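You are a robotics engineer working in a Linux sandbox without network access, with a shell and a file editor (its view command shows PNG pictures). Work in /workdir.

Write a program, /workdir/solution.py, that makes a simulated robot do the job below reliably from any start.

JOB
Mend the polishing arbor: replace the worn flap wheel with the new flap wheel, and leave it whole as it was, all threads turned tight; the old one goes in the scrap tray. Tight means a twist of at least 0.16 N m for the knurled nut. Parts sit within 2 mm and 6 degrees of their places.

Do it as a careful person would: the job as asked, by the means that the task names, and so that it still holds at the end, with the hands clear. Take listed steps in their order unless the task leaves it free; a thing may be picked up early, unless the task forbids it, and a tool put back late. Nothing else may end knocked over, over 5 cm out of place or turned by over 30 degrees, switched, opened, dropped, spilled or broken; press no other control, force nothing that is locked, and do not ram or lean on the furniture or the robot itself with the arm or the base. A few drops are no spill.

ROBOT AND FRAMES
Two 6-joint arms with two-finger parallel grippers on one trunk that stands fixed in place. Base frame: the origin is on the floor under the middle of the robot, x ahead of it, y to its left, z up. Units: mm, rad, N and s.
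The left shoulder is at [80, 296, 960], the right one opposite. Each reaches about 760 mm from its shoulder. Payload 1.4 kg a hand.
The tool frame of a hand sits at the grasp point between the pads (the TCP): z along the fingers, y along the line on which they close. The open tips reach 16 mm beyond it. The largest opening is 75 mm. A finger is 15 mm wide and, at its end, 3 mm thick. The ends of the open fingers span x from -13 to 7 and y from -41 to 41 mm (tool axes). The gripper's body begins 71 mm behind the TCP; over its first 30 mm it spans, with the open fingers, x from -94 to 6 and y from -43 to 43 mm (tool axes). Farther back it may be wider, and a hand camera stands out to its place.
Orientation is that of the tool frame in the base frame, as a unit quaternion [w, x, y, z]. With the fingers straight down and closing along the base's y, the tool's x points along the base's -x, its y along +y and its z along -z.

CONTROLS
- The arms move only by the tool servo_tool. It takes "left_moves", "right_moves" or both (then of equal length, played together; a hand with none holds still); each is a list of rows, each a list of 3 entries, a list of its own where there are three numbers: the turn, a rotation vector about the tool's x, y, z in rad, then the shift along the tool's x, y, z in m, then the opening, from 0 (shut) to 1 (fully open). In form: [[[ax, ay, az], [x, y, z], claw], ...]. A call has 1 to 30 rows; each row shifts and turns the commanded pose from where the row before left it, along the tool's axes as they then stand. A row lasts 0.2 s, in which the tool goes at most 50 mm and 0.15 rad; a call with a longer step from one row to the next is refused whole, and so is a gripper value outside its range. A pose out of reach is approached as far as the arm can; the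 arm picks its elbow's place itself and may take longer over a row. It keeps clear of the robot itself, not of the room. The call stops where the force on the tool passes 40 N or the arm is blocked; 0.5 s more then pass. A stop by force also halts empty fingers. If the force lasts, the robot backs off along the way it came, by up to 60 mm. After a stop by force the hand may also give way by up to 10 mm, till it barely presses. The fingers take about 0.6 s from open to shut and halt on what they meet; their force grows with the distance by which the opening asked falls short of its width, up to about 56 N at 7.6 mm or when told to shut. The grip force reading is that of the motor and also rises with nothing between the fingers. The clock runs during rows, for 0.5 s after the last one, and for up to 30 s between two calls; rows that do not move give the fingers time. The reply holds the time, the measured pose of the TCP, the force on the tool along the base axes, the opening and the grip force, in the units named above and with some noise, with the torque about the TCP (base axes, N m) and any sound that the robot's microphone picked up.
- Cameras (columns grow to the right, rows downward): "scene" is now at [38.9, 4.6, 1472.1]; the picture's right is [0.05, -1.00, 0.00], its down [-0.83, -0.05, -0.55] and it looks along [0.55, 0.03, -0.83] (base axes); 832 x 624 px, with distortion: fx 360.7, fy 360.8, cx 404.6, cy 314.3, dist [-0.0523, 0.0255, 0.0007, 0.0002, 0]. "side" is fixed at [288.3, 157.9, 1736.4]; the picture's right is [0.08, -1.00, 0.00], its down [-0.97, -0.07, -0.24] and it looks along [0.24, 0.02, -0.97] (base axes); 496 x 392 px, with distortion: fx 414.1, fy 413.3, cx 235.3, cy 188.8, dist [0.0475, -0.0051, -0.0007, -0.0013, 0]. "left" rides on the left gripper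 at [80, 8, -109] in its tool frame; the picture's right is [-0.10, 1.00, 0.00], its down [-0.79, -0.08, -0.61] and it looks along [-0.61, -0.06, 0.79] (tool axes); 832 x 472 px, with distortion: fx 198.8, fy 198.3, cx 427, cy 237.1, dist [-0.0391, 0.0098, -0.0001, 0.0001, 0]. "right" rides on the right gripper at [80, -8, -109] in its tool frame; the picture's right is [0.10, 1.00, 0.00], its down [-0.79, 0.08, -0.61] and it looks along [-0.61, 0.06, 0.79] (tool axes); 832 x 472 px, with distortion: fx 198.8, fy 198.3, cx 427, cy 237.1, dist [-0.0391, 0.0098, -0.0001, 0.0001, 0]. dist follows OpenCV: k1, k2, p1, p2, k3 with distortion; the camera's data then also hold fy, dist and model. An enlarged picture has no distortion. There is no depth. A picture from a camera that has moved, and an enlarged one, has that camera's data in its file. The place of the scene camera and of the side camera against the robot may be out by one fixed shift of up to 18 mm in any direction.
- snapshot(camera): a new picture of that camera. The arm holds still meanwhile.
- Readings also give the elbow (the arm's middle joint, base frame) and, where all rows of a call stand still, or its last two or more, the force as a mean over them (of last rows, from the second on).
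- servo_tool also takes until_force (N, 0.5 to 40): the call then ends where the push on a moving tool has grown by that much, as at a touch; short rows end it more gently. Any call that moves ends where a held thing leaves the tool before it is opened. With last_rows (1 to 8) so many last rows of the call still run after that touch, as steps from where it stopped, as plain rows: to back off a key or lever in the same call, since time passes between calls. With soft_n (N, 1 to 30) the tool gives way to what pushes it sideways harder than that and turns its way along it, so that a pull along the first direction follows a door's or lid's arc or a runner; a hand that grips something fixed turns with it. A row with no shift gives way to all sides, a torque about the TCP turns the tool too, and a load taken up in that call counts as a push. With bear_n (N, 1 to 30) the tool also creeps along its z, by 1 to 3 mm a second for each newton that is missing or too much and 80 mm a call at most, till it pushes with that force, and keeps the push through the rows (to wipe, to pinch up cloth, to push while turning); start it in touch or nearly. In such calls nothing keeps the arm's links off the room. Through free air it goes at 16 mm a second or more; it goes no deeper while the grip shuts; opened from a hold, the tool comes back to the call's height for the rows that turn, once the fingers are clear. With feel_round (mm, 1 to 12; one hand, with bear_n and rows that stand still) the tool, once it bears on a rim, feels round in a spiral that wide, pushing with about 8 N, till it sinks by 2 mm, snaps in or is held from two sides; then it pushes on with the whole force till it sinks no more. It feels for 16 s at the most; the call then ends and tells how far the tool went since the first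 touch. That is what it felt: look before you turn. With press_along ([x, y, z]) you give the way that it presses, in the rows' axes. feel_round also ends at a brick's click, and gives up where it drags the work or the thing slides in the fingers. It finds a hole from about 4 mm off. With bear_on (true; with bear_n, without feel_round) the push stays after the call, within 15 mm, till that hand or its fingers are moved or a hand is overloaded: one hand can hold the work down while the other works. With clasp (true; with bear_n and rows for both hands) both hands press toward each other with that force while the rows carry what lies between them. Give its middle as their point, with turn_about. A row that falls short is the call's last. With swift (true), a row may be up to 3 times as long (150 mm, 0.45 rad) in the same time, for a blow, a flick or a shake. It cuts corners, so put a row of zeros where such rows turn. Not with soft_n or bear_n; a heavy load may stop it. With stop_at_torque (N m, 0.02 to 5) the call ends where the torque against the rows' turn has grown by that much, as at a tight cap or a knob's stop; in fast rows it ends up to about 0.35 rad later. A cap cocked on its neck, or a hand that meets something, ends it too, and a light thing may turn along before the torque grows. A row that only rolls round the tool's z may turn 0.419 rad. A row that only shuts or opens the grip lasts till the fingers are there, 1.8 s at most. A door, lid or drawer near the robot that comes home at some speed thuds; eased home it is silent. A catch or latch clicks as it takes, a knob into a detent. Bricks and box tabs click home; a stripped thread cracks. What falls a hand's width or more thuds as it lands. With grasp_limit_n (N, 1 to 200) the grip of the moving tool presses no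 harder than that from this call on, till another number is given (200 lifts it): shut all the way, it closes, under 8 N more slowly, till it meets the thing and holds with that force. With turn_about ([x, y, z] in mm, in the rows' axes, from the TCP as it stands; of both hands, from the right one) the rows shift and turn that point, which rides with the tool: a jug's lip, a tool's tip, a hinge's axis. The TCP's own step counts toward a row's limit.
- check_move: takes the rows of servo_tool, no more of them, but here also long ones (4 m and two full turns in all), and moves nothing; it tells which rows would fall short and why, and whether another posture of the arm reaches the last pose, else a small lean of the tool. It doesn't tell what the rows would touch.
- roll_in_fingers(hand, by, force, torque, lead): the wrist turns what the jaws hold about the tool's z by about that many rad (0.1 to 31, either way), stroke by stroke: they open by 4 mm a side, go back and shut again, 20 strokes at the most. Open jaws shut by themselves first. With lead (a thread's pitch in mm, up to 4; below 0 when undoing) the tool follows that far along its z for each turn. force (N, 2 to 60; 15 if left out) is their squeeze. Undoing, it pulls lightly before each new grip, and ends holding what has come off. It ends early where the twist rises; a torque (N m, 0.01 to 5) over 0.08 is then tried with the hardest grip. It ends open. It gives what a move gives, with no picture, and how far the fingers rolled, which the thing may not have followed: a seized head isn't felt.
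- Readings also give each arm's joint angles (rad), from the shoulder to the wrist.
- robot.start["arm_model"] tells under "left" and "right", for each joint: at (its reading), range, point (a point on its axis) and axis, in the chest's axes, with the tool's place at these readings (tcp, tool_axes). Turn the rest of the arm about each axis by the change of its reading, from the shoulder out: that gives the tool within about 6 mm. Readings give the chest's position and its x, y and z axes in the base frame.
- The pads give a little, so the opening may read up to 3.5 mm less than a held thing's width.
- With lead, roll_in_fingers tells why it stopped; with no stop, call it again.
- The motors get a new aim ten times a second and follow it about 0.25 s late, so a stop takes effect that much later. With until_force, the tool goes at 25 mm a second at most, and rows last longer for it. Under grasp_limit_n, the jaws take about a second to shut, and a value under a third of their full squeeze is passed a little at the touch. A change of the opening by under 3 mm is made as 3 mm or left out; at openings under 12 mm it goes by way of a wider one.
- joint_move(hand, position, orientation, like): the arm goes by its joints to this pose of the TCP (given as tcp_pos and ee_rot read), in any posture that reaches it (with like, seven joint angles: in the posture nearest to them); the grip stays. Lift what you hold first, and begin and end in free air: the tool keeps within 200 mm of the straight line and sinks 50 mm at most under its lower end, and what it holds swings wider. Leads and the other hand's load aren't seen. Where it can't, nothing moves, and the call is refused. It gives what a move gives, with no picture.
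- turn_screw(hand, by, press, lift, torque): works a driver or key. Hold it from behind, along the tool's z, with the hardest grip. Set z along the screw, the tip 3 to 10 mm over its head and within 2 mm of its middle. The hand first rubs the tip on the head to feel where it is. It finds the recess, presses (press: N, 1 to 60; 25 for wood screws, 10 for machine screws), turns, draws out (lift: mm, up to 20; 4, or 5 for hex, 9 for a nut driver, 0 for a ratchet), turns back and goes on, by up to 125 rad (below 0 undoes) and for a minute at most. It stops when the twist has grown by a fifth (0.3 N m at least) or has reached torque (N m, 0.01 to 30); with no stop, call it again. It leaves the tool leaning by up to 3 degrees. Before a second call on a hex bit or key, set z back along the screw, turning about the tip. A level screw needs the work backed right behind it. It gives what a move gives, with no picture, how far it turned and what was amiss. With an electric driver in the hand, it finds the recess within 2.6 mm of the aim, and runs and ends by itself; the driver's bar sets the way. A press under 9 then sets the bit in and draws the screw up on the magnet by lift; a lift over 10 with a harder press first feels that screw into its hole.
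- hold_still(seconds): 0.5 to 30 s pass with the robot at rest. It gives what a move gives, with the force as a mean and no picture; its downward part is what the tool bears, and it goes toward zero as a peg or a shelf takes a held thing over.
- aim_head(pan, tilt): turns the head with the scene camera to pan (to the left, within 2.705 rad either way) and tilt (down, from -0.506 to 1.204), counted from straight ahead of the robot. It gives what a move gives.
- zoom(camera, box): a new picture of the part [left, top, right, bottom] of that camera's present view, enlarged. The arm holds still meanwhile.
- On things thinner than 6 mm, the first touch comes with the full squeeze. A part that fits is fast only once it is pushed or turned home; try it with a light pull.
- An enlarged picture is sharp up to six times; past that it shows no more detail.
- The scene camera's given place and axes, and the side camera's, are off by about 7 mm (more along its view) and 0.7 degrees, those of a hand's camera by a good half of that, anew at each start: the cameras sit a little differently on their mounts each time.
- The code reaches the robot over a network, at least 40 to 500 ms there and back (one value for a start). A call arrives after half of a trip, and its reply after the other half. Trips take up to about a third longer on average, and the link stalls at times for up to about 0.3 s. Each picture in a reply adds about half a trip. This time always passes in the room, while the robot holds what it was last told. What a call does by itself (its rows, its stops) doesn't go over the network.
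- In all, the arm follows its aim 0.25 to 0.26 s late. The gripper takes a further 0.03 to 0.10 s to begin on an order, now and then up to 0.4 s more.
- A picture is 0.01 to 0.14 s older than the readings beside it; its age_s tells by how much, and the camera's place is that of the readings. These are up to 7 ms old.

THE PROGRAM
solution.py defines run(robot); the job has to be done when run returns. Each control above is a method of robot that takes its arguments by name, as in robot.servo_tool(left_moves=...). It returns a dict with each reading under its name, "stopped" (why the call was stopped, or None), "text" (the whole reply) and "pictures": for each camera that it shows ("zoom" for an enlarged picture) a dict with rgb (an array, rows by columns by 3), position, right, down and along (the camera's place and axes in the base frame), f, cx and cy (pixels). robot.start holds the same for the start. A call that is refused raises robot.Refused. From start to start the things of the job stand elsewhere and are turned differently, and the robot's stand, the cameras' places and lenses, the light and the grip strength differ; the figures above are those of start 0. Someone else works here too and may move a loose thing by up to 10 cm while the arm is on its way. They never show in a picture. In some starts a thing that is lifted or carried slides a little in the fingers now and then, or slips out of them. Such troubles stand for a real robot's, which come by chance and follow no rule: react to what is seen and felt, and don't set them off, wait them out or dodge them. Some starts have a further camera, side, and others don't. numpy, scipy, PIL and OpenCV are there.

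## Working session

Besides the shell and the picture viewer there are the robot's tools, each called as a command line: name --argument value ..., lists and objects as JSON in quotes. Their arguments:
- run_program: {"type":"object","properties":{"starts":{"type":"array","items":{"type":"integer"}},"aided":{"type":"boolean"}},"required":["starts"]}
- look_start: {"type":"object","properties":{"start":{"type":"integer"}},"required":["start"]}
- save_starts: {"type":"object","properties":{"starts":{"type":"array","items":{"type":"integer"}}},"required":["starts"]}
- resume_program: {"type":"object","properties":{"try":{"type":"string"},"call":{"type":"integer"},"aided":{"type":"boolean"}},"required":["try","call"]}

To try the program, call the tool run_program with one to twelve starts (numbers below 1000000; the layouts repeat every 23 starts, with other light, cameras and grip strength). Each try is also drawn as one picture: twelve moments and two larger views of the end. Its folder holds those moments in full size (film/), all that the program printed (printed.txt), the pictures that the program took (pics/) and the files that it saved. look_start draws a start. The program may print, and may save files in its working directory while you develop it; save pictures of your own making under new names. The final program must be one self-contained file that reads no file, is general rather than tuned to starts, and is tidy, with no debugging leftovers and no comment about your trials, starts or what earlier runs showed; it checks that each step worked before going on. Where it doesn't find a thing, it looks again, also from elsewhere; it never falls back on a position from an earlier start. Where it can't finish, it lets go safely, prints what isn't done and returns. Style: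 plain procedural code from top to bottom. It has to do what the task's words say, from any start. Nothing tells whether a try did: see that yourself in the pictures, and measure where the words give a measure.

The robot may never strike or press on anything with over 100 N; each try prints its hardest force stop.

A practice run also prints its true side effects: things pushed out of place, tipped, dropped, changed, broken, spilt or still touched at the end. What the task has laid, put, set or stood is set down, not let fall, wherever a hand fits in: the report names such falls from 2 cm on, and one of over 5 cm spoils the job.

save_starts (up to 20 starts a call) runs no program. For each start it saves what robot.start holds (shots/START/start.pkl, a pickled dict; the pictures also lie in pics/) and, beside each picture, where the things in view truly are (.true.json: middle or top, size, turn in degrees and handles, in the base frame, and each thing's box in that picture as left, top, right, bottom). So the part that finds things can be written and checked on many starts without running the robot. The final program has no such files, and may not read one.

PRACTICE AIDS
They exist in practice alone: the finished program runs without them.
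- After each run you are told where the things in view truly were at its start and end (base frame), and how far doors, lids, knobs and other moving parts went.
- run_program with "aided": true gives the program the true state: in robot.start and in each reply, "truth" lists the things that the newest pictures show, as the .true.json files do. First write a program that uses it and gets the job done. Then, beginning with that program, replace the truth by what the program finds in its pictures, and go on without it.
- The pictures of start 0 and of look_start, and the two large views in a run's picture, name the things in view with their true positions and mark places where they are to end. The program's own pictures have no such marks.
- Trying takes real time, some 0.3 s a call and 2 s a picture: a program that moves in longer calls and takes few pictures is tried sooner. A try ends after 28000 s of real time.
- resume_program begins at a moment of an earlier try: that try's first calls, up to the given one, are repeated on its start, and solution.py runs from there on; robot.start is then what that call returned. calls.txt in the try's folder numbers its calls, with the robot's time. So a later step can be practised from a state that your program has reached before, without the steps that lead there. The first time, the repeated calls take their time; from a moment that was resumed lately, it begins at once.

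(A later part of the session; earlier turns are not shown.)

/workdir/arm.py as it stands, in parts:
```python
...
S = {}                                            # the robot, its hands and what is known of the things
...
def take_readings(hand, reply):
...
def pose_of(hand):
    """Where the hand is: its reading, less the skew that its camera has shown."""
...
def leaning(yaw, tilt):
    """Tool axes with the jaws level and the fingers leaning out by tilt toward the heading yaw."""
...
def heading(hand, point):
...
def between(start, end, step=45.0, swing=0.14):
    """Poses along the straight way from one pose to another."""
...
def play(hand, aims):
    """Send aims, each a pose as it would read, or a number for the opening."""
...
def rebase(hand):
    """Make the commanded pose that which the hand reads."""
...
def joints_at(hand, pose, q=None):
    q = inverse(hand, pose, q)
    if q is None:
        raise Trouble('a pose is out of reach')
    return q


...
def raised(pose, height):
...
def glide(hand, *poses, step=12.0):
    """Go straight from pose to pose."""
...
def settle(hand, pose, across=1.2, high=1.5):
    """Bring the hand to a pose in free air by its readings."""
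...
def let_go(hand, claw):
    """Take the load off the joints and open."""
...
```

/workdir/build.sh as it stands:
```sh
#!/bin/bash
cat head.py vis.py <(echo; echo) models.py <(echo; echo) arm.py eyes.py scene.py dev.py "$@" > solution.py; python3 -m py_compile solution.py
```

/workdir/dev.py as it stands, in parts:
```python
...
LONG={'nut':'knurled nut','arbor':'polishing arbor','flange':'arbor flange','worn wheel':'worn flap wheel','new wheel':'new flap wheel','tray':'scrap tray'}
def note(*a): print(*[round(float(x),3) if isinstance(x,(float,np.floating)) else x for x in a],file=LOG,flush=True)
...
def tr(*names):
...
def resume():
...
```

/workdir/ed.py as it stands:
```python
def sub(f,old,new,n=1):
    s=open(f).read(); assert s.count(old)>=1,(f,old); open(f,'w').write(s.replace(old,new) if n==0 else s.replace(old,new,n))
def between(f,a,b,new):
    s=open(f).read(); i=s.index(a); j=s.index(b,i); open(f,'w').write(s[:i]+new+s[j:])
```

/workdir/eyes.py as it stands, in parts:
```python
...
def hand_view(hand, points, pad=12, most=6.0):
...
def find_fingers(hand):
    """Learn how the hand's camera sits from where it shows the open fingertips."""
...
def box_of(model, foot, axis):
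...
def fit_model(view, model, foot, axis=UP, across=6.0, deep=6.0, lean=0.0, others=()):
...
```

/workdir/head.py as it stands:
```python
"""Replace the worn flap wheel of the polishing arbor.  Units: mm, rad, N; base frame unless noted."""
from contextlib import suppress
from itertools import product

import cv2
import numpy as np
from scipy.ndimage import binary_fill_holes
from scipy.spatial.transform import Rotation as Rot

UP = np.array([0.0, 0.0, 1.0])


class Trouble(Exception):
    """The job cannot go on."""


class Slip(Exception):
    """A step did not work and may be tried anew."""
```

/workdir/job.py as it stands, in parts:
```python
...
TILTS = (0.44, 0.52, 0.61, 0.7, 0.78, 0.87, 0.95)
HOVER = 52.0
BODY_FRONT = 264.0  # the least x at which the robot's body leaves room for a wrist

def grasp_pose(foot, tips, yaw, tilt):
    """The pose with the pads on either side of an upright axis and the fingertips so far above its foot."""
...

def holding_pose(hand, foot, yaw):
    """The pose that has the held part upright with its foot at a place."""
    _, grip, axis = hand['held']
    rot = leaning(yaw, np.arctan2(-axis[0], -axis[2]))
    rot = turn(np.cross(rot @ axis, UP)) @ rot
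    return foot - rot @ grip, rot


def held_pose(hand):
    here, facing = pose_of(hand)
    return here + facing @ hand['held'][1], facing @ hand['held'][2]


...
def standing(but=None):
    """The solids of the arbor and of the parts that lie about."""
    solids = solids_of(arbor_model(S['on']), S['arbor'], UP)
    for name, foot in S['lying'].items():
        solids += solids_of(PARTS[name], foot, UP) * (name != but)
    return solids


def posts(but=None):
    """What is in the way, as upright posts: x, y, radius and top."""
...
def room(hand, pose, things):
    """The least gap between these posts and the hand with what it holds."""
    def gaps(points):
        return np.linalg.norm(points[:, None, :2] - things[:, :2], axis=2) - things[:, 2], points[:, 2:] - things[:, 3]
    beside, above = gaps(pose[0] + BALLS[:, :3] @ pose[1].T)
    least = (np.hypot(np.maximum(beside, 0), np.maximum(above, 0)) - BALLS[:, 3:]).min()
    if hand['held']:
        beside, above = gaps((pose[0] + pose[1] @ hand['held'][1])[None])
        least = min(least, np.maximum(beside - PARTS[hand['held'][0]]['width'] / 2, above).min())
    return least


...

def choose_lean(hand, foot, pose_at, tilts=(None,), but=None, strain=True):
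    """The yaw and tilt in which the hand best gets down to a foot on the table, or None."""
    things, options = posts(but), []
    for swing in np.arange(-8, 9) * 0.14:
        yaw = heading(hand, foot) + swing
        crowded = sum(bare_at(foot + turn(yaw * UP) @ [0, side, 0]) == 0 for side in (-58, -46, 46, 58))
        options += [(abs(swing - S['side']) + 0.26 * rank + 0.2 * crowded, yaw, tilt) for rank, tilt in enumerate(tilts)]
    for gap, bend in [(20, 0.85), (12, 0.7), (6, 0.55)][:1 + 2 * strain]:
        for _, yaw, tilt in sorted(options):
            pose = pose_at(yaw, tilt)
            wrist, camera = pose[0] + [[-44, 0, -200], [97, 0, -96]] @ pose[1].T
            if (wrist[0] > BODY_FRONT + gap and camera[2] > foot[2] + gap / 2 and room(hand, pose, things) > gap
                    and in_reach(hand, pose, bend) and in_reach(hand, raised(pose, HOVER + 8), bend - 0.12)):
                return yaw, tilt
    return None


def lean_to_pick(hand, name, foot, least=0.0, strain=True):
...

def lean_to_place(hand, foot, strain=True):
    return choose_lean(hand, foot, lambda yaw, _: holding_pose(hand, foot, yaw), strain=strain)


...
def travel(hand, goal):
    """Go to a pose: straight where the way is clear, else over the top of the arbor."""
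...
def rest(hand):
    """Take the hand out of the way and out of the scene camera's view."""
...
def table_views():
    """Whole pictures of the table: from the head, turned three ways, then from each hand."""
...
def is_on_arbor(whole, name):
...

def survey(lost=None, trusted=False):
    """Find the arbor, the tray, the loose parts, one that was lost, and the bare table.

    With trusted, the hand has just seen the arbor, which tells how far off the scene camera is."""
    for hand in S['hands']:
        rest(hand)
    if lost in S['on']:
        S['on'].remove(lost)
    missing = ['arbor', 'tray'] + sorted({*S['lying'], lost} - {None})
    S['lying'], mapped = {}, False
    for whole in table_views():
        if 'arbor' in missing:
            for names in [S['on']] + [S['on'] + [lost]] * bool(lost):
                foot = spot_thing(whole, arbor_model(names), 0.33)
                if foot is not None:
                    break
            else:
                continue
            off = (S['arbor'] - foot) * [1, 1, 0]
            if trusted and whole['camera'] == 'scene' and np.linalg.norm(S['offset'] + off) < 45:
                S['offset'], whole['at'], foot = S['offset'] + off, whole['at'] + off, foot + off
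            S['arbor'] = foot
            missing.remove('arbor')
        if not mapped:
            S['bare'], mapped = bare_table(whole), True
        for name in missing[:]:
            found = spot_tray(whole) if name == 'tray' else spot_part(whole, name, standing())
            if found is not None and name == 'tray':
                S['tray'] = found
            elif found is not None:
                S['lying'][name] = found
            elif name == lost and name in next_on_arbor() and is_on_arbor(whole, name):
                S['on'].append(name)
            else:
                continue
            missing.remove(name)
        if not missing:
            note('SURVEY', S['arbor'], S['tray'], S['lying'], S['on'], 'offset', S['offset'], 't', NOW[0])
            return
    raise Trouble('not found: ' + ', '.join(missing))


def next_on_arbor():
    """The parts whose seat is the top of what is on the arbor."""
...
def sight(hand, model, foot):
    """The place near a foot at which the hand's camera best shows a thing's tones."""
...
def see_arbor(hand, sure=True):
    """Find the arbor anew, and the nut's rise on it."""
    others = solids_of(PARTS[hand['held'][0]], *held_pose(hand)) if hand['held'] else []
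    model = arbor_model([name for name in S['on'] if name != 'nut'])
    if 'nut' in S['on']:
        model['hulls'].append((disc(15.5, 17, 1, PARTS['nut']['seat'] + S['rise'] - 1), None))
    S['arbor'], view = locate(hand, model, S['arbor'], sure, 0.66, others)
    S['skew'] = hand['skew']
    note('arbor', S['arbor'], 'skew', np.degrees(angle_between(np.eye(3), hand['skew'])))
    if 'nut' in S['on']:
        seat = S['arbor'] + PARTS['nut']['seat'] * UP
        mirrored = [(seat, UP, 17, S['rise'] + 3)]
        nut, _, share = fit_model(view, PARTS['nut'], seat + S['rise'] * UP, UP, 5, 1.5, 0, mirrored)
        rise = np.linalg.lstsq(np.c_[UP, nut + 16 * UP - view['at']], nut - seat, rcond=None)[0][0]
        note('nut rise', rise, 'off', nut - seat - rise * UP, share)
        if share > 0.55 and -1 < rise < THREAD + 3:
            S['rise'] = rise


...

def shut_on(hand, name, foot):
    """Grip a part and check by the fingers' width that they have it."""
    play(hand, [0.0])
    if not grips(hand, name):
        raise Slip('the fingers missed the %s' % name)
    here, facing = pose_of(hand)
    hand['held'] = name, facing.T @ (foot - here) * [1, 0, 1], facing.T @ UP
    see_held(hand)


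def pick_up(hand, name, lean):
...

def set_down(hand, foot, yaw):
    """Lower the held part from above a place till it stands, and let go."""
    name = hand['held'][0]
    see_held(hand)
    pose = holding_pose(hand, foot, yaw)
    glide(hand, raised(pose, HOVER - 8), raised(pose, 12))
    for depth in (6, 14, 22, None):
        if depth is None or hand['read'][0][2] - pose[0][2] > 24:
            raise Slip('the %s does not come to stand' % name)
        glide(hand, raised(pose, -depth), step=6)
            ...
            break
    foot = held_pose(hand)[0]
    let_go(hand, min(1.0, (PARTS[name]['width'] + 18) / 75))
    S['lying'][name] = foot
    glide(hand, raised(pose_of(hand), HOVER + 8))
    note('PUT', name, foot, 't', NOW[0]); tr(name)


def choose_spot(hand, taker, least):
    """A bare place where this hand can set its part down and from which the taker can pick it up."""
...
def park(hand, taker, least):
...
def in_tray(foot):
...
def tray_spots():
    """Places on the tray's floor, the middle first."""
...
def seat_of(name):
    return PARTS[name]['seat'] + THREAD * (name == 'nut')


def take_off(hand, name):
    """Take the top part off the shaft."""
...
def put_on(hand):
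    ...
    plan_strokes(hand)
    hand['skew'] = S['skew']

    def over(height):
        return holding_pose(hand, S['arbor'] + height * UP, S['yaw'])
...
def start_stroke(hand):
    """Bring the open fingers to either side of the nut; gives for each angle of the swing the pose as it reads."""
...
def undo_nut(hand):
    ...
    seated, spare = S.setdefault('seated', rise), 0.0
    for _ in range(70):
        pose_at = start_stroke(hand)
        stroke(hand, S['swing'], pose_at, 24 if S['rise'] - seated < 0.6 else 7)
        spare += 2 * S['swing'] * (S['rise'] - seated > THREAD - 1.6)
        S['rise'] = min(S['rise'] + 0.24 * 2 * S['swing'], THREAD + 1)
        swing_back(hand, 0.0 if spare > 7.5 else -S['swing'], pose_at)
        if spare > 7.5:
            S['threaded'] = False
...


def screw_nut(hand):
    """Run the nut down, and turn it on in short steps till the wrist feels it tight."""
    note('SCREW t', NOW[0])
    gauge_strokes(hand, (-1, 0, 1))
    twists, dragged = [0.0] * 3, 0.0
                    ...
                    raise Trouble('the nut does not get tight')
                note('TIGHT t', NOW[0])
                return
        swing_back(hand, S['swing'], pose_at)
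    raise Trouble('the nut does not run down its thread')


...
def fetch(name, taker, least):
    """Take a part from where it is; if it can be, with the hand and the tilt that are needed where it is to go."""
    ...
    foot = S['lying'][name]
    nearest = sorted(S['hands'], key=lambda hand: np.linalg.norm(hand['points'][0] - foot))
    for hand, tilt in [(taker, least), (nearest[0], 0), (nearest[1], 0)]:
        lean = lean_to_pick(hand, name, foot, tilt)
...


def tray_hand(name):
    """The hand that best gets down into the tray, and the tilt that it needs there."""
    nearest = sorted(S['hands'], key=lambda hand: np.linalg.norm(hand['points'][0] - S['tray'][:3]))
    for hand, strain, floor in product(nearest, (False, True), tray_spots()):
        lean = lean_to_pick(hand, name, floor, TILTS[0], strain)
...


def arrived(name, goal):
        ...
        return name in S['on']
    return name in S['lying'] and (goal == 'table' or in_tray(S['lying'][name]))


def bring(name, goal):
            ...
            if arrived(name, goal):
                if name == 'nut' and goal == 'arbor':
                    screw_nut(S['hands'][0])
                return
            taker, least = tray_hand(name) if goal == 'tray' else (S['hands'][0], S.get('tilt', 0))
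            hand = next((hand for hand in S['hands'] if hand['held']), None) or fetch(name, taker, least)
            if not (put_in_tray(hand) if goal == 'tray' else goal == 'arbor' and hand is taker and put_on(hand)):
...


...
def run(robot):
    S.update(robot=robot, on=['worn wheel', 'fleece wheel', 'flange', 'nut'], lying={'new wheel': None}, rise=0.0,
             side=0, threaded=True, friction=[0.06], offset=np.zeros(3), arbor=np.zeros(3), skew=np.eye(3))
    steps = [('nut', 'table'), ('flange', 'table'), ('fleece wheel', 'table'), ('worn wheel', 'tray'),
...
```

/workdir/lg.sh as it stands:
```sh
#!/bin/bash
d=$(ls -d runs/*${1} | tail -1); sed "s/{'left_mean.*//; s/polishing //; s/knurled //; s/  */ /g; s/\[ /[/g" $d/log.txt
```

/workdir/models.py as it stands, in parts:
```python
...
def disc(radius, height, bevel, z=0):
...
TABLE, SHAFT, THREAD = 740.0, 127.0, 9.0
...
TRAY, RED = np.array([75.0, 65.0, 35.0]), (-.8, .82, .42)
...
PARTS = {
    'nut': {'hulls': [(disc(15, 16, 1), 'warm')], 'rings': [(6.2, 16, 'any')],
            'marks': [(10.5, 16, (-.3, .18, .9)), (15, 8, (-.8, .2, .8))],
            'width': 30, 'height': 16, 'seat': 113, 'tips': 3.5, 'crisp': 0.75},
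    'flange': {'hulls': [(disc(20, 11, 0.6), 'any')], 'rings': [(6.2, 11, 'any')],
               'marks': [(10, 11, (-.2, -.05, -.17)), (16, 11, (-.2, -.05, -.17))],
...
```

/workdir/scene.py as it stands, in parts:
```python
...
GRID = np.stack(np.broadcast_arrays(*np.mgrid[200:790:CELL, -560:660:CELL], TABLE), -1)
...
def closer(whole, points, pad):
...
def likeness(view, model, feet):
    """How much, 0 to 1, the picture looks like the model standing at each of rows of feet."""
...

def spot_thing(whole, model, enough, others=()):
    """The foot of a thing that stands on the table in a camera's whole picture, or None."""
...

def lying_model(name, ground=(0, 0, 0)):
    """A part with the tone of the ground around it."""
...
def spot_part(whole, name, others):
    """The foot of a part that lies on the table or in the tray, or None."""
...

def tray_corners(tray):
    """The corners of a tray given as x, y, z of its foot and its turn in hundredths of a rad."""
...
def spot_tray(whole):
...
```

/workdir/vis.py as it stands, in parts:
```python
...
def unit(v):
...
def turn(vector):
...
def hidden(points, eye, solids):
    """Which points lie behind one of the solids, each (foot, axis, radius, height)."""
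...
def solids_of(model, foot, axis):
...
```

```bash
cd /workdir && cat exp6.py | head -30; grep -n " 39[12]\.\| 393\." runs/022_start19/calls.txt | cut -c1-100; head -3 runs/022_start19/calls.txt | cut -c1-200
```

```text
def row_to(hand,pose):
    before,facing=hand['aim']
    return [Rot.from_matrix(facing.T@pose[1]).as_rotvec().tolist(),(facing.T@(pose[0]-before)/1000).tolist(),hand['claw']]
def run(robot):
    S['robot']=robot
    left,right=S['hands']=new_hand('left'),new_hand('right')
    rest(left); rest(right)
    r=robot.check_move(right_moves=[row_to(right,grasp_pose(np.array([300,-244,744.]),7,0.2,0.44))])
    note({k:v for k,v in r.items() if k!='pictures'})
    r=robot.check_move(right_moves=[row_to(right,grasp_pose(np.array([400,-244,744.]),7,0.2,0.44))])
    note({k:v for k,v in r.items() if k!='pictures'})
    for y in (-300,-150,0):
      for tilt in (0.44,0.7):
        for swing in (0,0.6):
          for x in (240,270,300,330,360):
            foot=np.array([x,y,740.]); pose=grasp_pose(foot,3,heading(right,foot)+swing,tilt)
            r=robot.check_move(right_moves=[row_to(right,pose)])
            note('CHK',x,y,tilt,swing,in_reach(right,pose),r['text'][:200].replace('\n',' '))
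203:203 391.1 s servo_tool
204:204 392.7 s servo_tool
205:205 393.5 s servo_tool
1 2.3 s servo_tool
2 3.1 s joint_move
3 5.5 s servo_tool
```

```bash
cd /workdir && cat > exp7.py <<'E'

RESUME=('022_start19',4)
def run(robot):
    S['robot']=robot; resume(); left=S['hands'][0]; rng=np.random.default_rng(1)
    names=['nut','new wheel','fleece wheel','flange']
    def look():
        rest(left); r=robot.snapshot(camera='scene'); T={t['name']:t for t in r['truth'] if 'centre' in t}
        for n in list(S['lying']):
            t=T.get(LONG.get(n,n))
            if t: S['lying'][n]=np.r_[t['centre'][:2],TABLE]
        return T
    robot.aim_head(pan=0.3,tilt=1.0)
    look()
    for k in range(36):
        if not names: break
        name=names[k%len(names)]
        try:
            lean=lean_to_pick(left,name,S['lying'][name])
            if not lean: note('DROP',name,'unreachable'); names.remove(name); continue
            pick_up(left,name,lean)
            spot,yaw=choose_spot(left,left,0)
            high=rng.uniform(90,160); tilt=rng.uniform(0,0.3)
            pose=holding_pose(left,spot+high*UP,yaw)
            travel(left,(pose[0],turn(pose[1][:,1]*tilt)@pose[1]))
            left['held']=None; play(left,[1.0,1.0,1.0]); S['lying'][name]=spot
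            t=look().get(LONG.get(name,name))
            note('DROP',name,'high %d tilt %d'%(high,np.degrees(tilt)),t and (np.round(t['centre']-spot),t['tilt']))
            if not t or 20<t['tilt']<160 or t['centre'][2]>770: 
                names.remove(name)
        except (Slip,Trouble) as e:
            note('DROP fail',name,e); left['held']=None; play(left,[1.0]); look()
E
./build.sh job.py exp7.py
```

```text
(no output)
```

resume_program --try "022_start19" --call 204 --aided true

```text
start 19: the program crashed; ended at 750 s after 274 calls; force stops 0; side effects: arbor flange was dropped, not set down; picture: runs/023_start19/film.png
truly, at the start (base frame, mm): polishing arbor middle [488.0, 42.0, 804.0], turned -114.0 degrees; new flap wheel middle [460.0, 219.0, 755.0], turned -6.0 degrees; fleece wheel middle [488.0, 42.0, 832.0], turned -114.0 degrees; arbor flange middle [488.0, 42.0, 847.0], turned -114.0 degrees; knurled nut middle [488.0, 42.0, 861.0], turned -114.0 degrees; worn flap wheel middle [488.0, 42.0, 807.0], turned -114.0 degrees; scrap tray top [485.0, -260.0, 744.0], turned -90.0 degrees; scrap tray middle [485.0, -260.0, 757.0], turned -90.0 degrees; polishing compound bar middle [425.0, 430.0, 750.0], turned -79.0 degrees
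truly, at the end (base frame, mm): polishing arbor middle [487.0, 45.0, 804.0], turned -108.0 degrees; new flap wheel middle [392.0, -81.0, 768.0], turned 31.0 degrees; fleece wheel middle [380.0, 34.0, 750.0], turned -105.0 degrees; arbor flange middle [374.0, 131.0, 745.0], turned -61.0 degrees; knurled nut middle [329.0, 73.0, 748.0], turned -4.0 degrees; worn flap wheel middle [493.0, -259.0, 759.0], turned -140.0 degrees; scrap tray top [485.0, -260.0, 744.0], turned -90.0 degrees; polishing compound bar middle [425.0, 430.0, 750.0], turned -79.0 degrees; small flap wheel middle [505.0, -410.0, 750.0], turned -103.0 degrees
Traceback (most recent call last):
  File "solution.py", line 1400, in run
    lean=lean_to_pick(left,name,S['lying'][name])
                                ~~~~~~~~~~^^^^^^
KeyError: 'nut'
```

```bash
cd /workdir && grep "DROP" runs/023_start19/log.txt | cut -c1-200; ls runs/023_start19 runs/023_start19/film
```

```text
DROP fail nut a thing is not where it was
DROP new wheel high 125 tilt 16 (array([ 24., -25.,  28.]), 90)
DROP flange high 100 tilt 16 (array([3., 2., 5.]), 0)
DROP nut high 111 tilt 7 (array([-10.,  26.,   8.]), 180)
DROP fleece wheel high 147 tilt 7 (array([-12.,   1.,  10.]), 0)
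DROP flange high 128 tilt 0 (array([0., 3., 5.]), 0)
DROP nut high 142 tilt 9 (array([-14.,  23.,   8.]), 180)
DROP fleece wheel high 113 tilt 13 (array([17., -8., 10.]), 0)
DROP flange high 111 tilt 7 (array([-1.,  4.,  5.]), 0)
DROP nut high 99 tilt 6 (array([-25.,  33.,   8.]), 180)
DROP fleece wheel high 104 tilt 4 (array([-23.,   2.,  10.]), 0)
DROP flange high 142 tilt 4 (array([14.,  1.,  5.]), 180)
DROP fail nut stopped in row 5 (left hand): the held thing left the tool; the commanded pose is now the measured one
DROP fleece wheel high 123 tilt 16 (array([24., -6., 10.]), 0)
DROP flange high 157 tilt 12 (array([18., -5.,  5.]), 0)
runs/023_start19:
calls.txt
film
film.png
fits.pkl
log.txt
pics
printed.txt
solution.py

runs/023_start19/film:
00_0s.png
01_37s.png
02_73s.png
03_99s.png
04_160s.png
05_229s.png
06_320s.png
07_437s.png
08_558s.png
09_630s.png
10_701s.png
11_750s.png
```

```bash
cd /workdir && grep -B3 "^TAKE nut" runs/022_start*/log.txt | head -0; for d in runs/022_start*; do awk '/^nut rise/{r=$3} /^TAKE nut/{printf "%s ", r; f=1} f&&/^nut rise/{printf "(%s) ", $3} /^CHECKPOINT 1/{exit}' $d/log.txt; echo; done; tail -3 runs/023_start19/calls.txt; cat off.py; cat vf.py
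```

```text
9.737 (9.925) (9.732) 
9.945 (10.111) (10.004) 
10.26 (10.438) (10.382) 
9.721 (9.81) (9.776) 
9.938 (10.122) (9.877) 
9.877 (10.01) (9.841) 
9.713 (9.81) (9.593) 
10.108 (10.243) (10.085) 
9.67 (9.767) (9.585) 
10.011 (10.434) (10.03) 
10.008 (10.072) (10.042) 
9.887 (10.041) (9.806) 
476 749.1 s servo_tool
477 749.9 s joint_move
478 750.1 s snapshot
# offline harness: G = globals of solution without robot
import pickle,numpy as np,types,os
def load(start=0):
    src=open('solution.py').read().replace("open('log.txt','w')","open(os.devnull,'w')").replace("open('fits.pkl','ab')","open(os.devnull,'wb')")
    G={'os':os}; exec(compile(src,'solution.py','exec'),G)
    G['S']['robot']=types.SimpleNamespace(start=pickle.load(open('shots/%d/start.pkl'%start,'rb')))
    return G
# python3 vf.py run cols size n n n  (n: fit number; append r for raw)
import sys
from dbg import *
exec(open('head.py').read());exec(open('vis.py').read())
def fits(run):
    out=[];f=open(glob.glob('runs/*%s/fits.pkl'%run)[-1],'rb')
    while True:
        try: out.append(pickle.load(f))
        except EOFError: return out
def dec(v):
    v=dict(v); v['rgb']=cv2.imdecode(v['rgb'],1).astype(np.float32)
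    if 'covered' in v: v['covered']=cv2.imdecode(v['covered'],0)
    return v
if __name__=='__main__':
    F=fits(sys.argv[1]); ims=[]
    for a in sys.argv[4:]:
        v,model,args,found=F[int(a.rstrip('r'))]; v=dec(v)
        rows,p=outline(model,found[0],found[1],v,args[-1])[:2]
        if a.endswith('r'): v['covered']=v.get('covered',0)*0; im=overlay(dict(globals(),edge_offsets=lambda *x:(np.zeros(len(rows)),np.zeros(len(rows)),0,np.ones(len(rows),bool))),v,rows[[i for k in (0,1) for i in (project(v,rows[:,0])[:,k].argmin(),project(v,rows[:,0])[:,k].argmax())]*1+[0]*(len(rows)-4)],p,3)
        else: im=overlay(globals(),v,rows,p,3)
        cv2.putText(im,a,(5,30),0,1,(0,255,255),2); ims.append(im)
    tile(ims,int(sys.argv[2]),'v/a.png',int(sys.argv[3]))
```

View /workdir/runs/023_start19/film/11_750s.png

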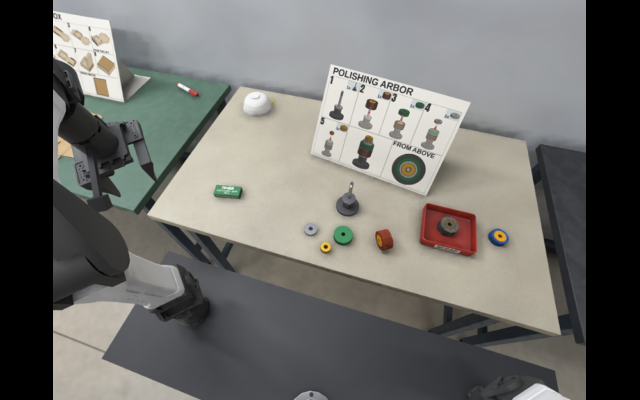

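```bash
cd /workdir && mkdir -p bak22 && cp head.py vis.py models.py arm.py eyes.py scene.py job.py bak22/ && python3 - <<'E'
from ed import *
# ---- geometry of leaning parts
between('job.py','def holding_pose','def held_pose','''def beneath(name, foot, axis):
    """The place on which a part rests, however it leans."""
    part = PARTS[name]
    return foot + (part['height'] * (axis - abs(axis[2]) * UP) - part['width'] * np.hypot(*axis[:2]) * UP) / 2


def holding_pose(hand, place, yaw):
    """The pose that has the held part on a place, upright or as nearly so as the hand can lean."""
    name, foot, axis = hand['held']
    tilt = np.arctan2(-axis[0], -axis[2])
    rot = leaning(yaw, tilt)
    rot = turn(np.cross(rot @ axis, UP)) @ rot @ turn([0, min(tilt - BACKWARD, 0), 0])
    return place - beneath(name, rot @ foot, rot @ axis), rot


''')
sub('job.py',"HOVER = 52.0\n","BACKWARD = -0.62    # the least tilt at which the gripper's body clears the table\nSWINGS = np.arange(-8, 9) * 0.14\nHOVER = 52.0\n")
sub('job.py',"solids += solids_of(PARTS[name], foot, UP) * (name != but)","solids += solids_of(tipped_model(name) if name in S['tipped'] else PARTS[name], foot, UP) * (name != but)")
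sub('job.py',"""        beside, above = gaps((pose[0] + pose[1] @ hand['held'][1])[None])
        least = min(least, np.maximum(beside - PARTS[hand['held'][0]]['width'] / 2, above).min())
""","""        name, foot, axis = hand['held']
        beside, above = gaps(beneath(name, pose[0] + pose[1] @ foot, pose[1] @ axis)[None])
        least = min(least, np.maximum(beside - PARTS[name]['width'] / 2, above).min())
""")
sub('job.py',"tilts=(None,), but=None, strain=True):","tilts=(None,), but=None, strain=True, swings=SWINGS):")
sub('job.py',"for swing in np.arange(-8, 9) * 0.14:","for swing in swings:")
sub('job.py','''def lean_to_place(''','''def lean_to_right(hand, name):
    """The lean, along its axis and as steep as can be, in which the hand gets to a part on its side."""
    place, axis = S['lying'][name], S['tipped'][name]
    swing = (np.arctan2(axis[1], axis[0]) - heading(hand, place)) % np.pi
    return choose_lean(hand, place, lambda *lean: grasp_pose(place, tipped_model(name)['tips'], *lean),
                       TILTS[::-1] + (0.3, 0.15), name, swings=[swing, swing - np.pi])


def lean_to_place(''')
# ---- survey
sub('job.py',"S['lying'], mapped = {}, False","S['lying'], S['tipped'], mapped = {}, {}, False")
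sub('job.py',"""            found = spot_tray(whole) if name == 'tray' else spot_part(whole, name, standing())
            if found is not None and name == 'tray':
                S['tray'] = found
            elif found is not None:
                S['lying'][name] = found
            elif name == lost and name in next_on_arbor() and is_on_arbor(whole, name):
                S['on'].append(name)
            else:
                continue
            missing.remove(name)
""","""            if look_for(whole, name, name == lost):
                missing.remove(name)
""")
sub('job.py','''def survey(lost=None''','''def look_for(whole, name, lost):
    """Note where a whole picture shows the tray or a part: standing, on the arbor if it was lost, or on its side."""
    found = spot_tray(whole) if name == 'tray' else spot_part(whole, name, standing())
    if name == 'tray':
        S['tray'] = found
    elif found is not None:
        S['lying'][name] = found
    elif lost and name in next_on_arbor() and is_on_arbor(whole, name):
        S['on'].append(name)
        return True
    else:
        found = spot_tipped(whole, name, standing())
        if found is not None:
            S['lying'][name], S['tipped'][name] = found
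    return found is not None


def survey(lost=None''')
sub('job.py',"S['lying'], S['on'], 'offset'","S['lying'], S['tipped'], S['on'], 'offset'")
# ---- nut sighting
sub('job.py',"""        mirrored = [(seat, UP, 17, S['rise'] + 3)]
        nut, _, share = fit_model(view, PARTS['nut'], seat + S['rise'] * UP, UP, 5, 1.5, 0, mirrored)
        rise = np.linalg.lstsq(np.c_[UP, nut + 16 * UP - view['at']], nut - seat, rcond=None)[0][0]
        note('nut rise', rise, 'off', nut - seat - rise * UP, share)
        if share > 0.55 and -1 < rise < THREAD + 3:
            S['rise'] = rise
""","""        for guess in [S['rise']] + [0] * (not S['threaded']):
            mirrored = [(seat, UP, 17, guess + 3)]
            nut, _, share = fit_model(view, PARTS['nut'], seat + guess * UP, UP, 5, 1.5, 0, mirrored)
            rise = np.linalg.lstsq(np.c_[UP, nut + 16 * UP - view['at']], nut - seat, rcond=None)[0][0]
            note('nut rise', rise, 'off', nut - seat - rise * UP, share)
            if share > 0.55 and -1 < rise < THREAD + 3:
                S['rise'] = rise
                break
""")
sub('job.py',"def shut_on(hand, name, foot):","def shut_on(hand, name, foot, axis=UP):")
sub('job.py',"* [1, 0, 1], facing.T @ UP","* [1, 0, 1], facing.T @ axis")
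sub('job.py','''def set_down(hand, foot, yaw):''','''def nearest_hands(place):
    return sorted(S['hands'], key=lambda hand: np.linalg.norm(hand['points'][0] - place))


def pick_tipped(name):
    """Take a part that lies on its side by its rim; gives the hand."""
    model, place = tipped_model(name), S['lying'][name]
    for hand in nearest_hands(place):
        lean = lean_to_right(hand, name)
        if lean:
            break
    else:
        raise Trouble('the %s lies on its side out of reach' % name)
    note('PICK TIPPED', hand['name'], name, lean, 't', NOW[0])
    play(hand, [1.0])
    travel(hand, grasp_pose(place, model['height'] + 35, *lean))
    find_fingers(hand)
    for tips in (model['height'] + 8, model['tips']):
        place = sight(hand, model, place)
        place, axis, share = fit_tipped(hand_view(hand, box_of(model, place, UP), 38, 4.5), name, place)
        pose = grasp_pose(place, tips, np.arctan2(-axis[1], -axis[0]), lean[1])
        note('tipped', place, axis, share); tr(name)
        if share < 0.65 * model['crisp'] or abs(place[2] - TABLE) > 28 or room(hand, pose, posts(name)) < 0:
            raise Slip('the %s does not lie as it seemed' % name)
        settle(hand, pose, 2)
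    shut_on(hand, name, place + (model['width'] * UP - PARTS[name]['height'] * axis) / 2, axis)
    del S['lying'][name], S['tipped'][name]
    glide(hand, raised(pose_of(hand), HOVER))
    return hand


def set_down(hand, foot, yaw):''')
sub('job.py',"""    foot = held_pose(hand)[0]
    let_go(hand, min(1.0, (PARTS[name]['width'] + 18) / 75))
    S['lying'][name] = foot
""","""    foot, axis = held_pose(hand)
    let_go(hand, min(1.0, (PARTS[name]['width'] + 18) / 75))
    S['lying'][name] = beneath(name, foot, axis)
    if axis[2] < 0.47:
        S['tipped'][name] = axis
""")
sub('job.py',"return PARTS[name]['seat'] + THREAD * (name == 'nut')","return PARTS[name]['seat'] + (S['rise'] - S['seated'] if name == 'nut' else 0)")
sub('job.py',"""    hand['skew'] = S['skew']

    def over""","""    hand['skew'], S['rise'] = S['skew'], S['seated'] + THREAD

    def over""")
sub('job.py','''till the wrist feels it tight."""''','''till the wrist feels it tight.

    False where it has slid down the shaft, as it does when it is upside down."""''')
sub('job.py',"""    for _ in range(70):
        pose_at = start_stroke(hand)
        if S['rise'] - S['seated'] > 1.3:
""","""    for _ in range(70):
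        if not S['threaded'] and S['rise'] - S['seated'] < 2:
            return False
        S['threaded'] |= S['rise'] - S['seated'] < THREAD - 2
        pose_at = start_stroke(hand)
        if S['rise'] - S['seated'] > 1.3:
""")
sub('job.py',"""                note('TIGHT t', NOW[0])
                return
""","""                note('TIGHT t', NOW[0])
                return True
""")
sub('job.py',"""    nearest = sorted(S['hands'], key=lambda hand: np.linalg.norm(hand['points'][0] - foot))
""","""    nearest = nearest_hands(foot)
""")
sub('job.py',"""    nearest = sorted(S['hands'], key=lambda hand: np.linalg.norm(hand['points'][0] - S['tray'][:3]))
    for hand, strain, floor in product(nearest, (False, True), tray_spots()):""","""    for hand, strain, floor in product(nearest_hands(S['tray'][:3]), (False, True), tray_spots()):""")
sub('job.py','''def tray_hand(name):''','''def turn_over(hand):
    """Take the nut off again and lay it on its side, such that standing it up turns it over."""
    note('TURN OVER', NOW[0])
    take_off(hand, 'nut')
    park(hand, hand, 0.7)
    hand = fetch('nut', hand, 0.7)
    name, foot, axis = hand['held']
    hand['held'] = name, foot + PARTS[name]['height'] * axis, -axis
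    park(hand, hand, 0)


def tray_hand(name):''')
sub('job.py',"return name in S['lying'] and (goal == 'table' or in_tray(S['lying'][name]))","return name in S['lying'] and (in_tray(S['lying'][name]) if goal == 'tray' else name not in S['tipped'])")
sub('job.py',"""                if name == 'nut' and goal == 'arbor':
                    screw_nut(S['hands'][0])
                return
            taker, least = tray_hand(name) if goal == 'tray' else (S['hands'][0], S.get('tilt', 0))
""","""                if (name, goal) != ('nut', 'arbor') or screw_nut(S['hands'][0]):
                    return
                turn_over(S['hands'][0])
            taker, least = tray_hand(name) if goal == 'tray' else (S['hands'][0], S.get('tilt', 0))
            if name in S['tipped']:
                park(pick_tipped(name), taker, least)
                continue
""")
sub('job.py',"lying={'new wheel': None}, rise=0.0,\n             side=0,","lying={'new wheel': None}, rise=0.0,\n             tipped={}, side=0,")
sub('arm.py',"raise Trouble('a pose is out of reach')","raise Slip('a pose is out of reach')")
# ---- scene
sub('scene.py','''def tray_corners(tray):''','''def tipped_model(name, ground=(0, 0, 0)):
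    """What is the same for a part on its side whichever way it points."""
    part = PARTS[name]
    radius, tone = part['width'] / 2, np.mean([mark[2] for mark in part['marks'][-2:]], 0)
    return dict(part, height=2 * radius, tips=radius - 10, hulls=[(disc(radius, 2 * radius, 1), None)],
                marks=[(5, 2 * radius, tone), (radius + 12, 0, ground)])


def fit_tipped(view, name, place, others=()):
    """Lay a part on its side on the picture's edges; gives its place, its axis toward the camera and the share."""
    part, near = PARTS[name], unit((view['at'] - place) * [1, 1, 0])
    up, half = part['width'] / 2 * UP, part['height'] / 2
    fits = []
    for angle in np.linspace(-1.4, 1.4, 9):
        axis = turn(angle * UP) @ near
        found = fit_model(view, part, place + up - half * axis, axis, 18, 16, 0.15, others)
        fits.append(fit_model(view, part, *found[:2], 0, 4, 0.08, others))
    foot, axis, share = max(fits, key=lambda found: found[2] * (abs(found[1][2]) < 0.25))
    return foot + half * axis - up, unit(axis * [1, 1, 0]), share


def spot_tipped(whole, name, others):
    """The place and the axis of a part that lies on its side on the table or in the tray, or None."""
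    for ground in ((0, 0, 0), RED):
        model = tipped_model(name, ground)
        for guess in candidates(whole, model, others):
            view = closer(whole, box_of(model, guess, UP), 10)
            place, axis, share = fit_tipped(view, name, guess, others)
            like = likeness(view, model, place[None, None])[0, 0]
            note('spot tipped', guess, '->', place, axis, share, like)
            if share > 0.45 and like > 0.3 and abs(place[2] - TABLE) < 45:
                return on_table(view, place), axis
    return None


def tray_corners(tray):''')
between('scene.py','def spot_thing','def lying_model','''def candidates(whole, model, others):
    """The few places on the table at which a camera's whole picture looks most like a thing."""
    scores = likeness(whole, model, GRID).ravel()
    feet = GRID.reshape(-1, 3)
    scores[hidden(feet + 12 * UP, whole['at'], others)] = 0
    for _ in range(4):
        guess = feet[scores.argmax()]
        if scores.max() < 0.15:
            return
        note('candidate', guess, scores.max())
        yield guess
        scores[np.linalg.norm(feet - guess, axis=1) < 30] = 0


def on_table(view, foot):
    return view['at'] + (foot - view['at']) * (view['at'][2] - TABLE) / (view['at'][2] - foot[2])


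def spot_thing(whole, model, enough, others=()):
    """The foot of a thing that stands on the table in a camera's whole picture, or None."""
    for guess in candidates(whole, model, others):
        view = closer(whole, box_of(model, guess, UP), 10)
        foot, _, share = fit_model(view, model, guess, UP, 8, 20, 0, others)
        like = likeness(view, model, foot[None, None])[0, 0]
        note('spot', guess, '->', foot, share, like)
        if min(share, like) > enough and abs(foot[2] - TABLE) < 45:
            return on_table(view, foot)
    return None


''')
E
grep -n "S\['tray'\]" job.py | head -30
cat > exp8.py <<'E'

RESUME=('022_start19',4)
def run(robot):
    S['robot']=robot; resume(); S['tipped']={}; left=S['hands'][0]
    for h in S['hands']:
        take_readings(h,robot.start); h['aim']=h['read']; rebase(h)
    survey('new wheel')
    park(pick_tipped('new wheel'),left,0.44)
    survey()
    for name in ('nut','fleece wheel','new wheel'):
        hand=fetch(name,left,0.7)
        name, foot, axis = hand['held']
        hand['held'] = name, foot + PARTS[name]['height'] * axis, -axis
        park(hand, hand, 0)
        survey(name)
        if name in S['tipped']: park(pick_tipped(name),left,0.44)
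        survey(name)
E
./build.sh job.py exp8.py
```

```text
55:    rim = tray_corners(S['tray'])[4:]
184:        S['tray'] = found
226:            note('SURVEY', S['arbor'], S['tray'], S['lying'], S['tipped'], S['on'], 'offset', S['offset'], 't', NOW[0])
424:    return (abs(turn(-S['tray'][3] / 100 * UP) @ (foot - S['tray'][:3]))[:2] < TRAY[:2] - 18).all()
430:    return S['tray'][:3] + spots @ turn(S['tray'][3] / 100 * UP).T
436:        for strain, floor in product((False, hand is S['hands'][1] or S['tray'][1] > 0), tray_spots()):
443:        view = hand_view(hand, tray_corners(S['tray']), 120)
446:        tray = fit_tray(view, np.r_[S['tray'][:2], TABLE, S['tray'][3]], [0, 1, 2, 3])
449:        shift, S['tray'] = (tray - S['tray'])[:3], tray
701:    for hand, strain, floor in product(nearest_hands(S['tray'][:3]), (False, True), tray_spots()):
```

```bash
cd /workdir && python3 - <<'E'
from ed import *
between('job.py','def look_for','def survey','''def look_for(whole, name, lost, tipped):
    """Note where a whole picture shows the tray or a part, which may be on the arbor if it was lost."""
    if name == 'tray':
        found = spot_tray(whole)
        S['tray'] = S['tray'] if found is None else found
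    elif tipped:
        found = spot_tipped(whole, name, standing())
        if found is not None:
            S['lying'][name], S['tipped'][name] = found
    else:
        found = spot_part(whole, name, standing())
        if found is not None:
            S['lying'][name] = found
        elif lost and name in next_on_arbor() and is_on_arbor(whole, name):
            S['on'].append(name)
            return True
    return found is not None


''')
sub('job.py',"""    for whole in table_views():
""","""    for tipped, whole in ((tipped, whole) for tipped in (False, True) for whole in table_views()):
""")
sub('job.py',"look_for(whole, name, name == lost):","look_for(whole, name, name == lost, tipped):")
sub('job.py',"tipped={}, side=0,","tipped={}, tray=None, side=0,")
E
./build.sh job.py exp8.py
```

```text
(no output)
```

resume_program --try "023_start19" --call 478 --aided true

```text
start 19: the program crashed; ended at 864 s after 124 calls; force stops 0; side effects: arbor nut is still touched; arbor flange was dropped, not set down; picture: runs/024_start19/film.png
truly, at the start (base frame, mm): polishing arbor middle [488.0, 42.0, 804.0], turned -114.0 degrees; new flap wheel middle [460.0, 219.0, 755.0], turned -6.0 degrees; fleece wheel middle [488.0, 42.0, 832.0], turned -114.0 degrees; arbor flange middle [488.0, 42.0, 847.0], turned -114.0 degrees; knurled nut middle [488.0, 42.0, 861.0], turned -114.0 degrees; worn flap wheel middle [488.0, 42.0, 807.0], turned -114.0 degrees; scrap tray top [485.0, -260.0, 744.0], turned -90.0 degrees; scrap tray middle [485.0, -260.0, 757.0], turned -90.0 degrees; polishing compound bar middle [425.0, 430.0, 750.0], turned -79.0 degrees
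truly, at the end (base frame, mm): polishing arbor middle [487.0, 45.0, 804.0], turned -108.0 degrees; new flap wheel middle [329.0, -182.0, 755.0], turned -119.0 degrees; fleece wheel middle [424.0, 290.0, 750.0], turned -114.0 degrees; arbor flange middle [356.0, 140.0, 745.0], turned -167.0 degrees; knurled nut middle [303.0, 95.0, 800.0], turned 106.0 degrees; worn flap wheel middle [493.0, -259.0, 759.0], turned -140.0 degrees; scrap tray top [485.0, -260.0, 744.0], turned -90.0 degrees; small flap wheel middle [505.0, -410.0, 750.0], turned -103.0 degrees; polishing compound bar middle [425.0, 430.0, 750.0], turned -79.0 degrees; scrap tray middle [485.0, -260.0, 757.0], turned -90.0 degrees; leaflet middle [726.0, -1.0, 873.0], turned -99.0 degrees
Traceback (most recent call last):
  File "solution.py", line 1524, in run
    park(hand, hand, 0)
    ~~~~^^^^^^^^^^^^^^^
  File "solution.py", line 1153, in park
    spot, yaw = choose_spot(hand, taker, least)
                ~~~~~~~~~~~^^^^^^^^^^^^^^^^^^^^
  File "solution.py", line 1149, in choose_spot
    raise Trouble('there is no place for the %s' % name)
<run_path>.Trouble: there is no place for the nut
```

```bash
cd /workdir && ./lg.sh 024_start19 | grep -v '^ \. \|fit#\|left ' | cut -c1-200 | head -70
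```

```text
candidate [488. 40. 740.] 0.853
spot [488. 40. 740.] -> [487.19 41.81 738.32] 0.642 0.814
tray [500. -280. 740. 0.] -> [490. -264. 740. 158.] 0.808 1.0
candidate [352. 136. 740.] 0.847
spot [352. 136. 740.] -> [362.22 139.44 722.98] 0.808 0.923
candidate [424. 288. 740.] 0.721
spot [424. 288. 740.] -> [421.4 285.23 739.52] 0.942 0.846
candidate [396. -76. 740.] 0.332
spot [396. -76. 740.] -> [414.67 -83.41 702.09] 0.212 0.285
candidate [448. -204. 740.] 0.208
spot [448. -204. 740.] -> [438.65 -206.88 757.04] 0.115 0.186
candidate [408. -108. 740.] 0.184
spot [408. -108. 740.] -> [414.97 -100.78 729.2 ] 0.165 0.208
candidate [452. -320. 740.] 0.171
spot [452. -320. 740.] -> [459.75 -324.23 718.08] 0.108 0.149
candidate [472. -312. 740.] 0.186
spot [472. -312. 740.] -> [477.05 -312.35 726.61] 0.077 0.149
candidate [484. -232. 740.] 0.184
spot [484. -232. 740.] -> [473.44 -221.65 762.08] 0.104 0.155
candidate [500. -296. 740.] 0.162
spot [500. -296. 740.] -> [511.9 -307.91 715.34] 0.081 0.159
candidate [396. -72. 740.] 0.161
spot [396. -72. 740.] -> [407.89 -82.31 714.66] 0.142 0.145
on arbor? new wheel 0.0
candidate [304. 92. 740.] 0.566
spot [304. 92. 740.] -> [300.44 90.02 743.75] 1.0 0.734
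candidate [240. 264. 740.] 0.378
spot [240. 264. 740.] -> [240.83 266.33 728.43] 0.036 0.346
candidate [252. -540. 740.] 0.375
spot [252. -540. 740.] -> [250.55 -558.16 719.65] 0.08 0.339
candidate [700. -252. 740.] 0.375
spot [700. -252. 740.] -> [694.41 -246.74 759.97] 0.054 0.408
candidate [236. 596. 740.] 0.364
spot [236. 596. 740.] -> [235.56 589.33 737.51] 0.04 0.334
candidate [500. -264. 740.] 0.497
spot [500. -264. 740.] -> [502.48 -266.93 733.21] 0.652 0.456
candidate [400. -76. 740.] 0.333
spot [400. -76. 740.] -> [394.01 -80.54 740.91] 0.227 0.244
candidate [448. -200. 740.] 0.207
spot [448. -200. 740.] -> [459.4 -211.06 723.41] 0.088 0.198
candidate [408. -108. 740.] 0.181
spot [408. -108. 740.] -> [431.43 -105.58 699.03] 0.208 0.2
candidate [432. -84. 740.] 0.178
spot [432. -84. 740.] -> [439.54 -85.42 743.45] 0.065 0.16
candidate [480. -228. 740.] 0.18
spot [480. -228. 740.] -> [485.64 -226.58 748.32] 0.096 0.155
candidate [472. -304. 740.] 0.174
spot [472. -304. 740.] -> [462.82 -299.36 754.83] 0.089 0.143
candidate [400. -72. 740.] 0.169
spot [400. -72. 740.] -> [395.95 -77.96 743.82] 0.142 0.144
candidate [536. -220. 740.] 0.151
spot [536. -220. 740.] -> [551.44 -232.7 723.88] 0.09 0.157
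on arbor? new wheel 0.0
candidate [392. -76. 740.] 0.343
spot [392. -76. 740.] -> [399.92 -82.41 721.5 ] 0.227 0.333
candidate [448. -208. 740.] 0.197
spot [448. -208. 740.] -> [436.34 -207.59 756.96] 0.123 0.182
candidate [416. -96. 740.] 0.19
spot [416. -96. 740.] -> [413.86 -88.25 732.71] 0.131 0.176
candidate [388. -112. 740.] 0.176
spot [388. -112. 740.] -> [376.12 -111.83 743.07] 0.131 0.162
candidate [480. -232. 740.] 0.185
spot [480. -232. 740.] -> [483.59 -225.15 736.66] 0.137 0.185
candidate [476. -300. 740.] 0.175
spot [476. -300. 740.] -> [470.88 -287.32 762.07] 0.076 0.146
candidate [392. -76. 740.] 0.168
spot [392. -76. 740.] -> [392.3 -81.84 735.8 ] 0.115 0.115
candidate [448. -232. 740.] 0.164
spot [448. -232. 740.] -> [437.31 -235.76 764.68] 0.088 0.13
on arbor? new wheel 0.0
```

```bash
cd /workdir && ./lg.sh 024_start19 | grep -v '^ \. \|fit#\|left \|^candidate\|^spot \[' | cut -c1-200 | tail -n +5 | head -50
```

```text
on arbor? new wheel 0.0
on arbor? new wheel 0.0
spot tipped [364. -88. 740.] -> [386.37 -92.04 734.78] [-0.54 0.84 0. ] 0.269 0.748
spot tipped [396. -84. 740.] -> [406.46 -89.13 710.32] [-0.52 0.85 0. ] 0.623 0.725
SURVEY [486.13 41.71 740. ] [490. -264. 740. 158.] {'flange': array([354.62, 136.25, 740. ]), 'fleece wheel': array([421.14, 285.04, 740. ]), 'nut': array([301.84, 90.48, 740. ]), 'worn wheel': array(
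PICK TIPPED right new wheel (np.float64(-1.018398999403625), 0.78) t 791.8
sight [-12. 9. 0.] 0.925
tipped [397.86 -86.91 742.85] [-0.52 0.85 -0. ] 0.612
 truth new wheel [392, -81, 768] y31 t90;
sight [-9. 15. 0.] 0.949
tipped [397.33 -86.97 742.36] [-0.51 0.86 0. ] 0.631
 truth new wheel [392, -81, 768] y31 t90;
held new wheel [-10.41 0.11 17.72] [0.73 -0. -0.68] 0.721
held new wheel [-10.42 -0.54 17.74] [0.73 0.02 -0.68] 0.768
PUT new wheel [332.74 -173.83 753.34] t 834.5
 truth new wheel [329, -182, 755] y-119 t180;
tray [500. -280. 740. 0.] -> [490. -264. 740. 156.] 0.808 1.0
SURVEY [486.12 41.7 740. ] [490. -264. 740. 156.] {'flange': array([354.6, 136.2, 740. ]), 'fleece wheel': array([421.18, 284.99, 740. ]), 'new wheel': array([329.89, -185.6 , 740. ]), 'nut': array([3
sight [-3. 0. 0.] 0.679
sight [3. 6. 0.] 0.5
 truth nut [303, 95, 748] y106 t0;
held nut [4.79 0.04 18.15] [-0.64 -0. -0.77] 1.0
 truth nut [303, 95, 800] y106 t0;
```

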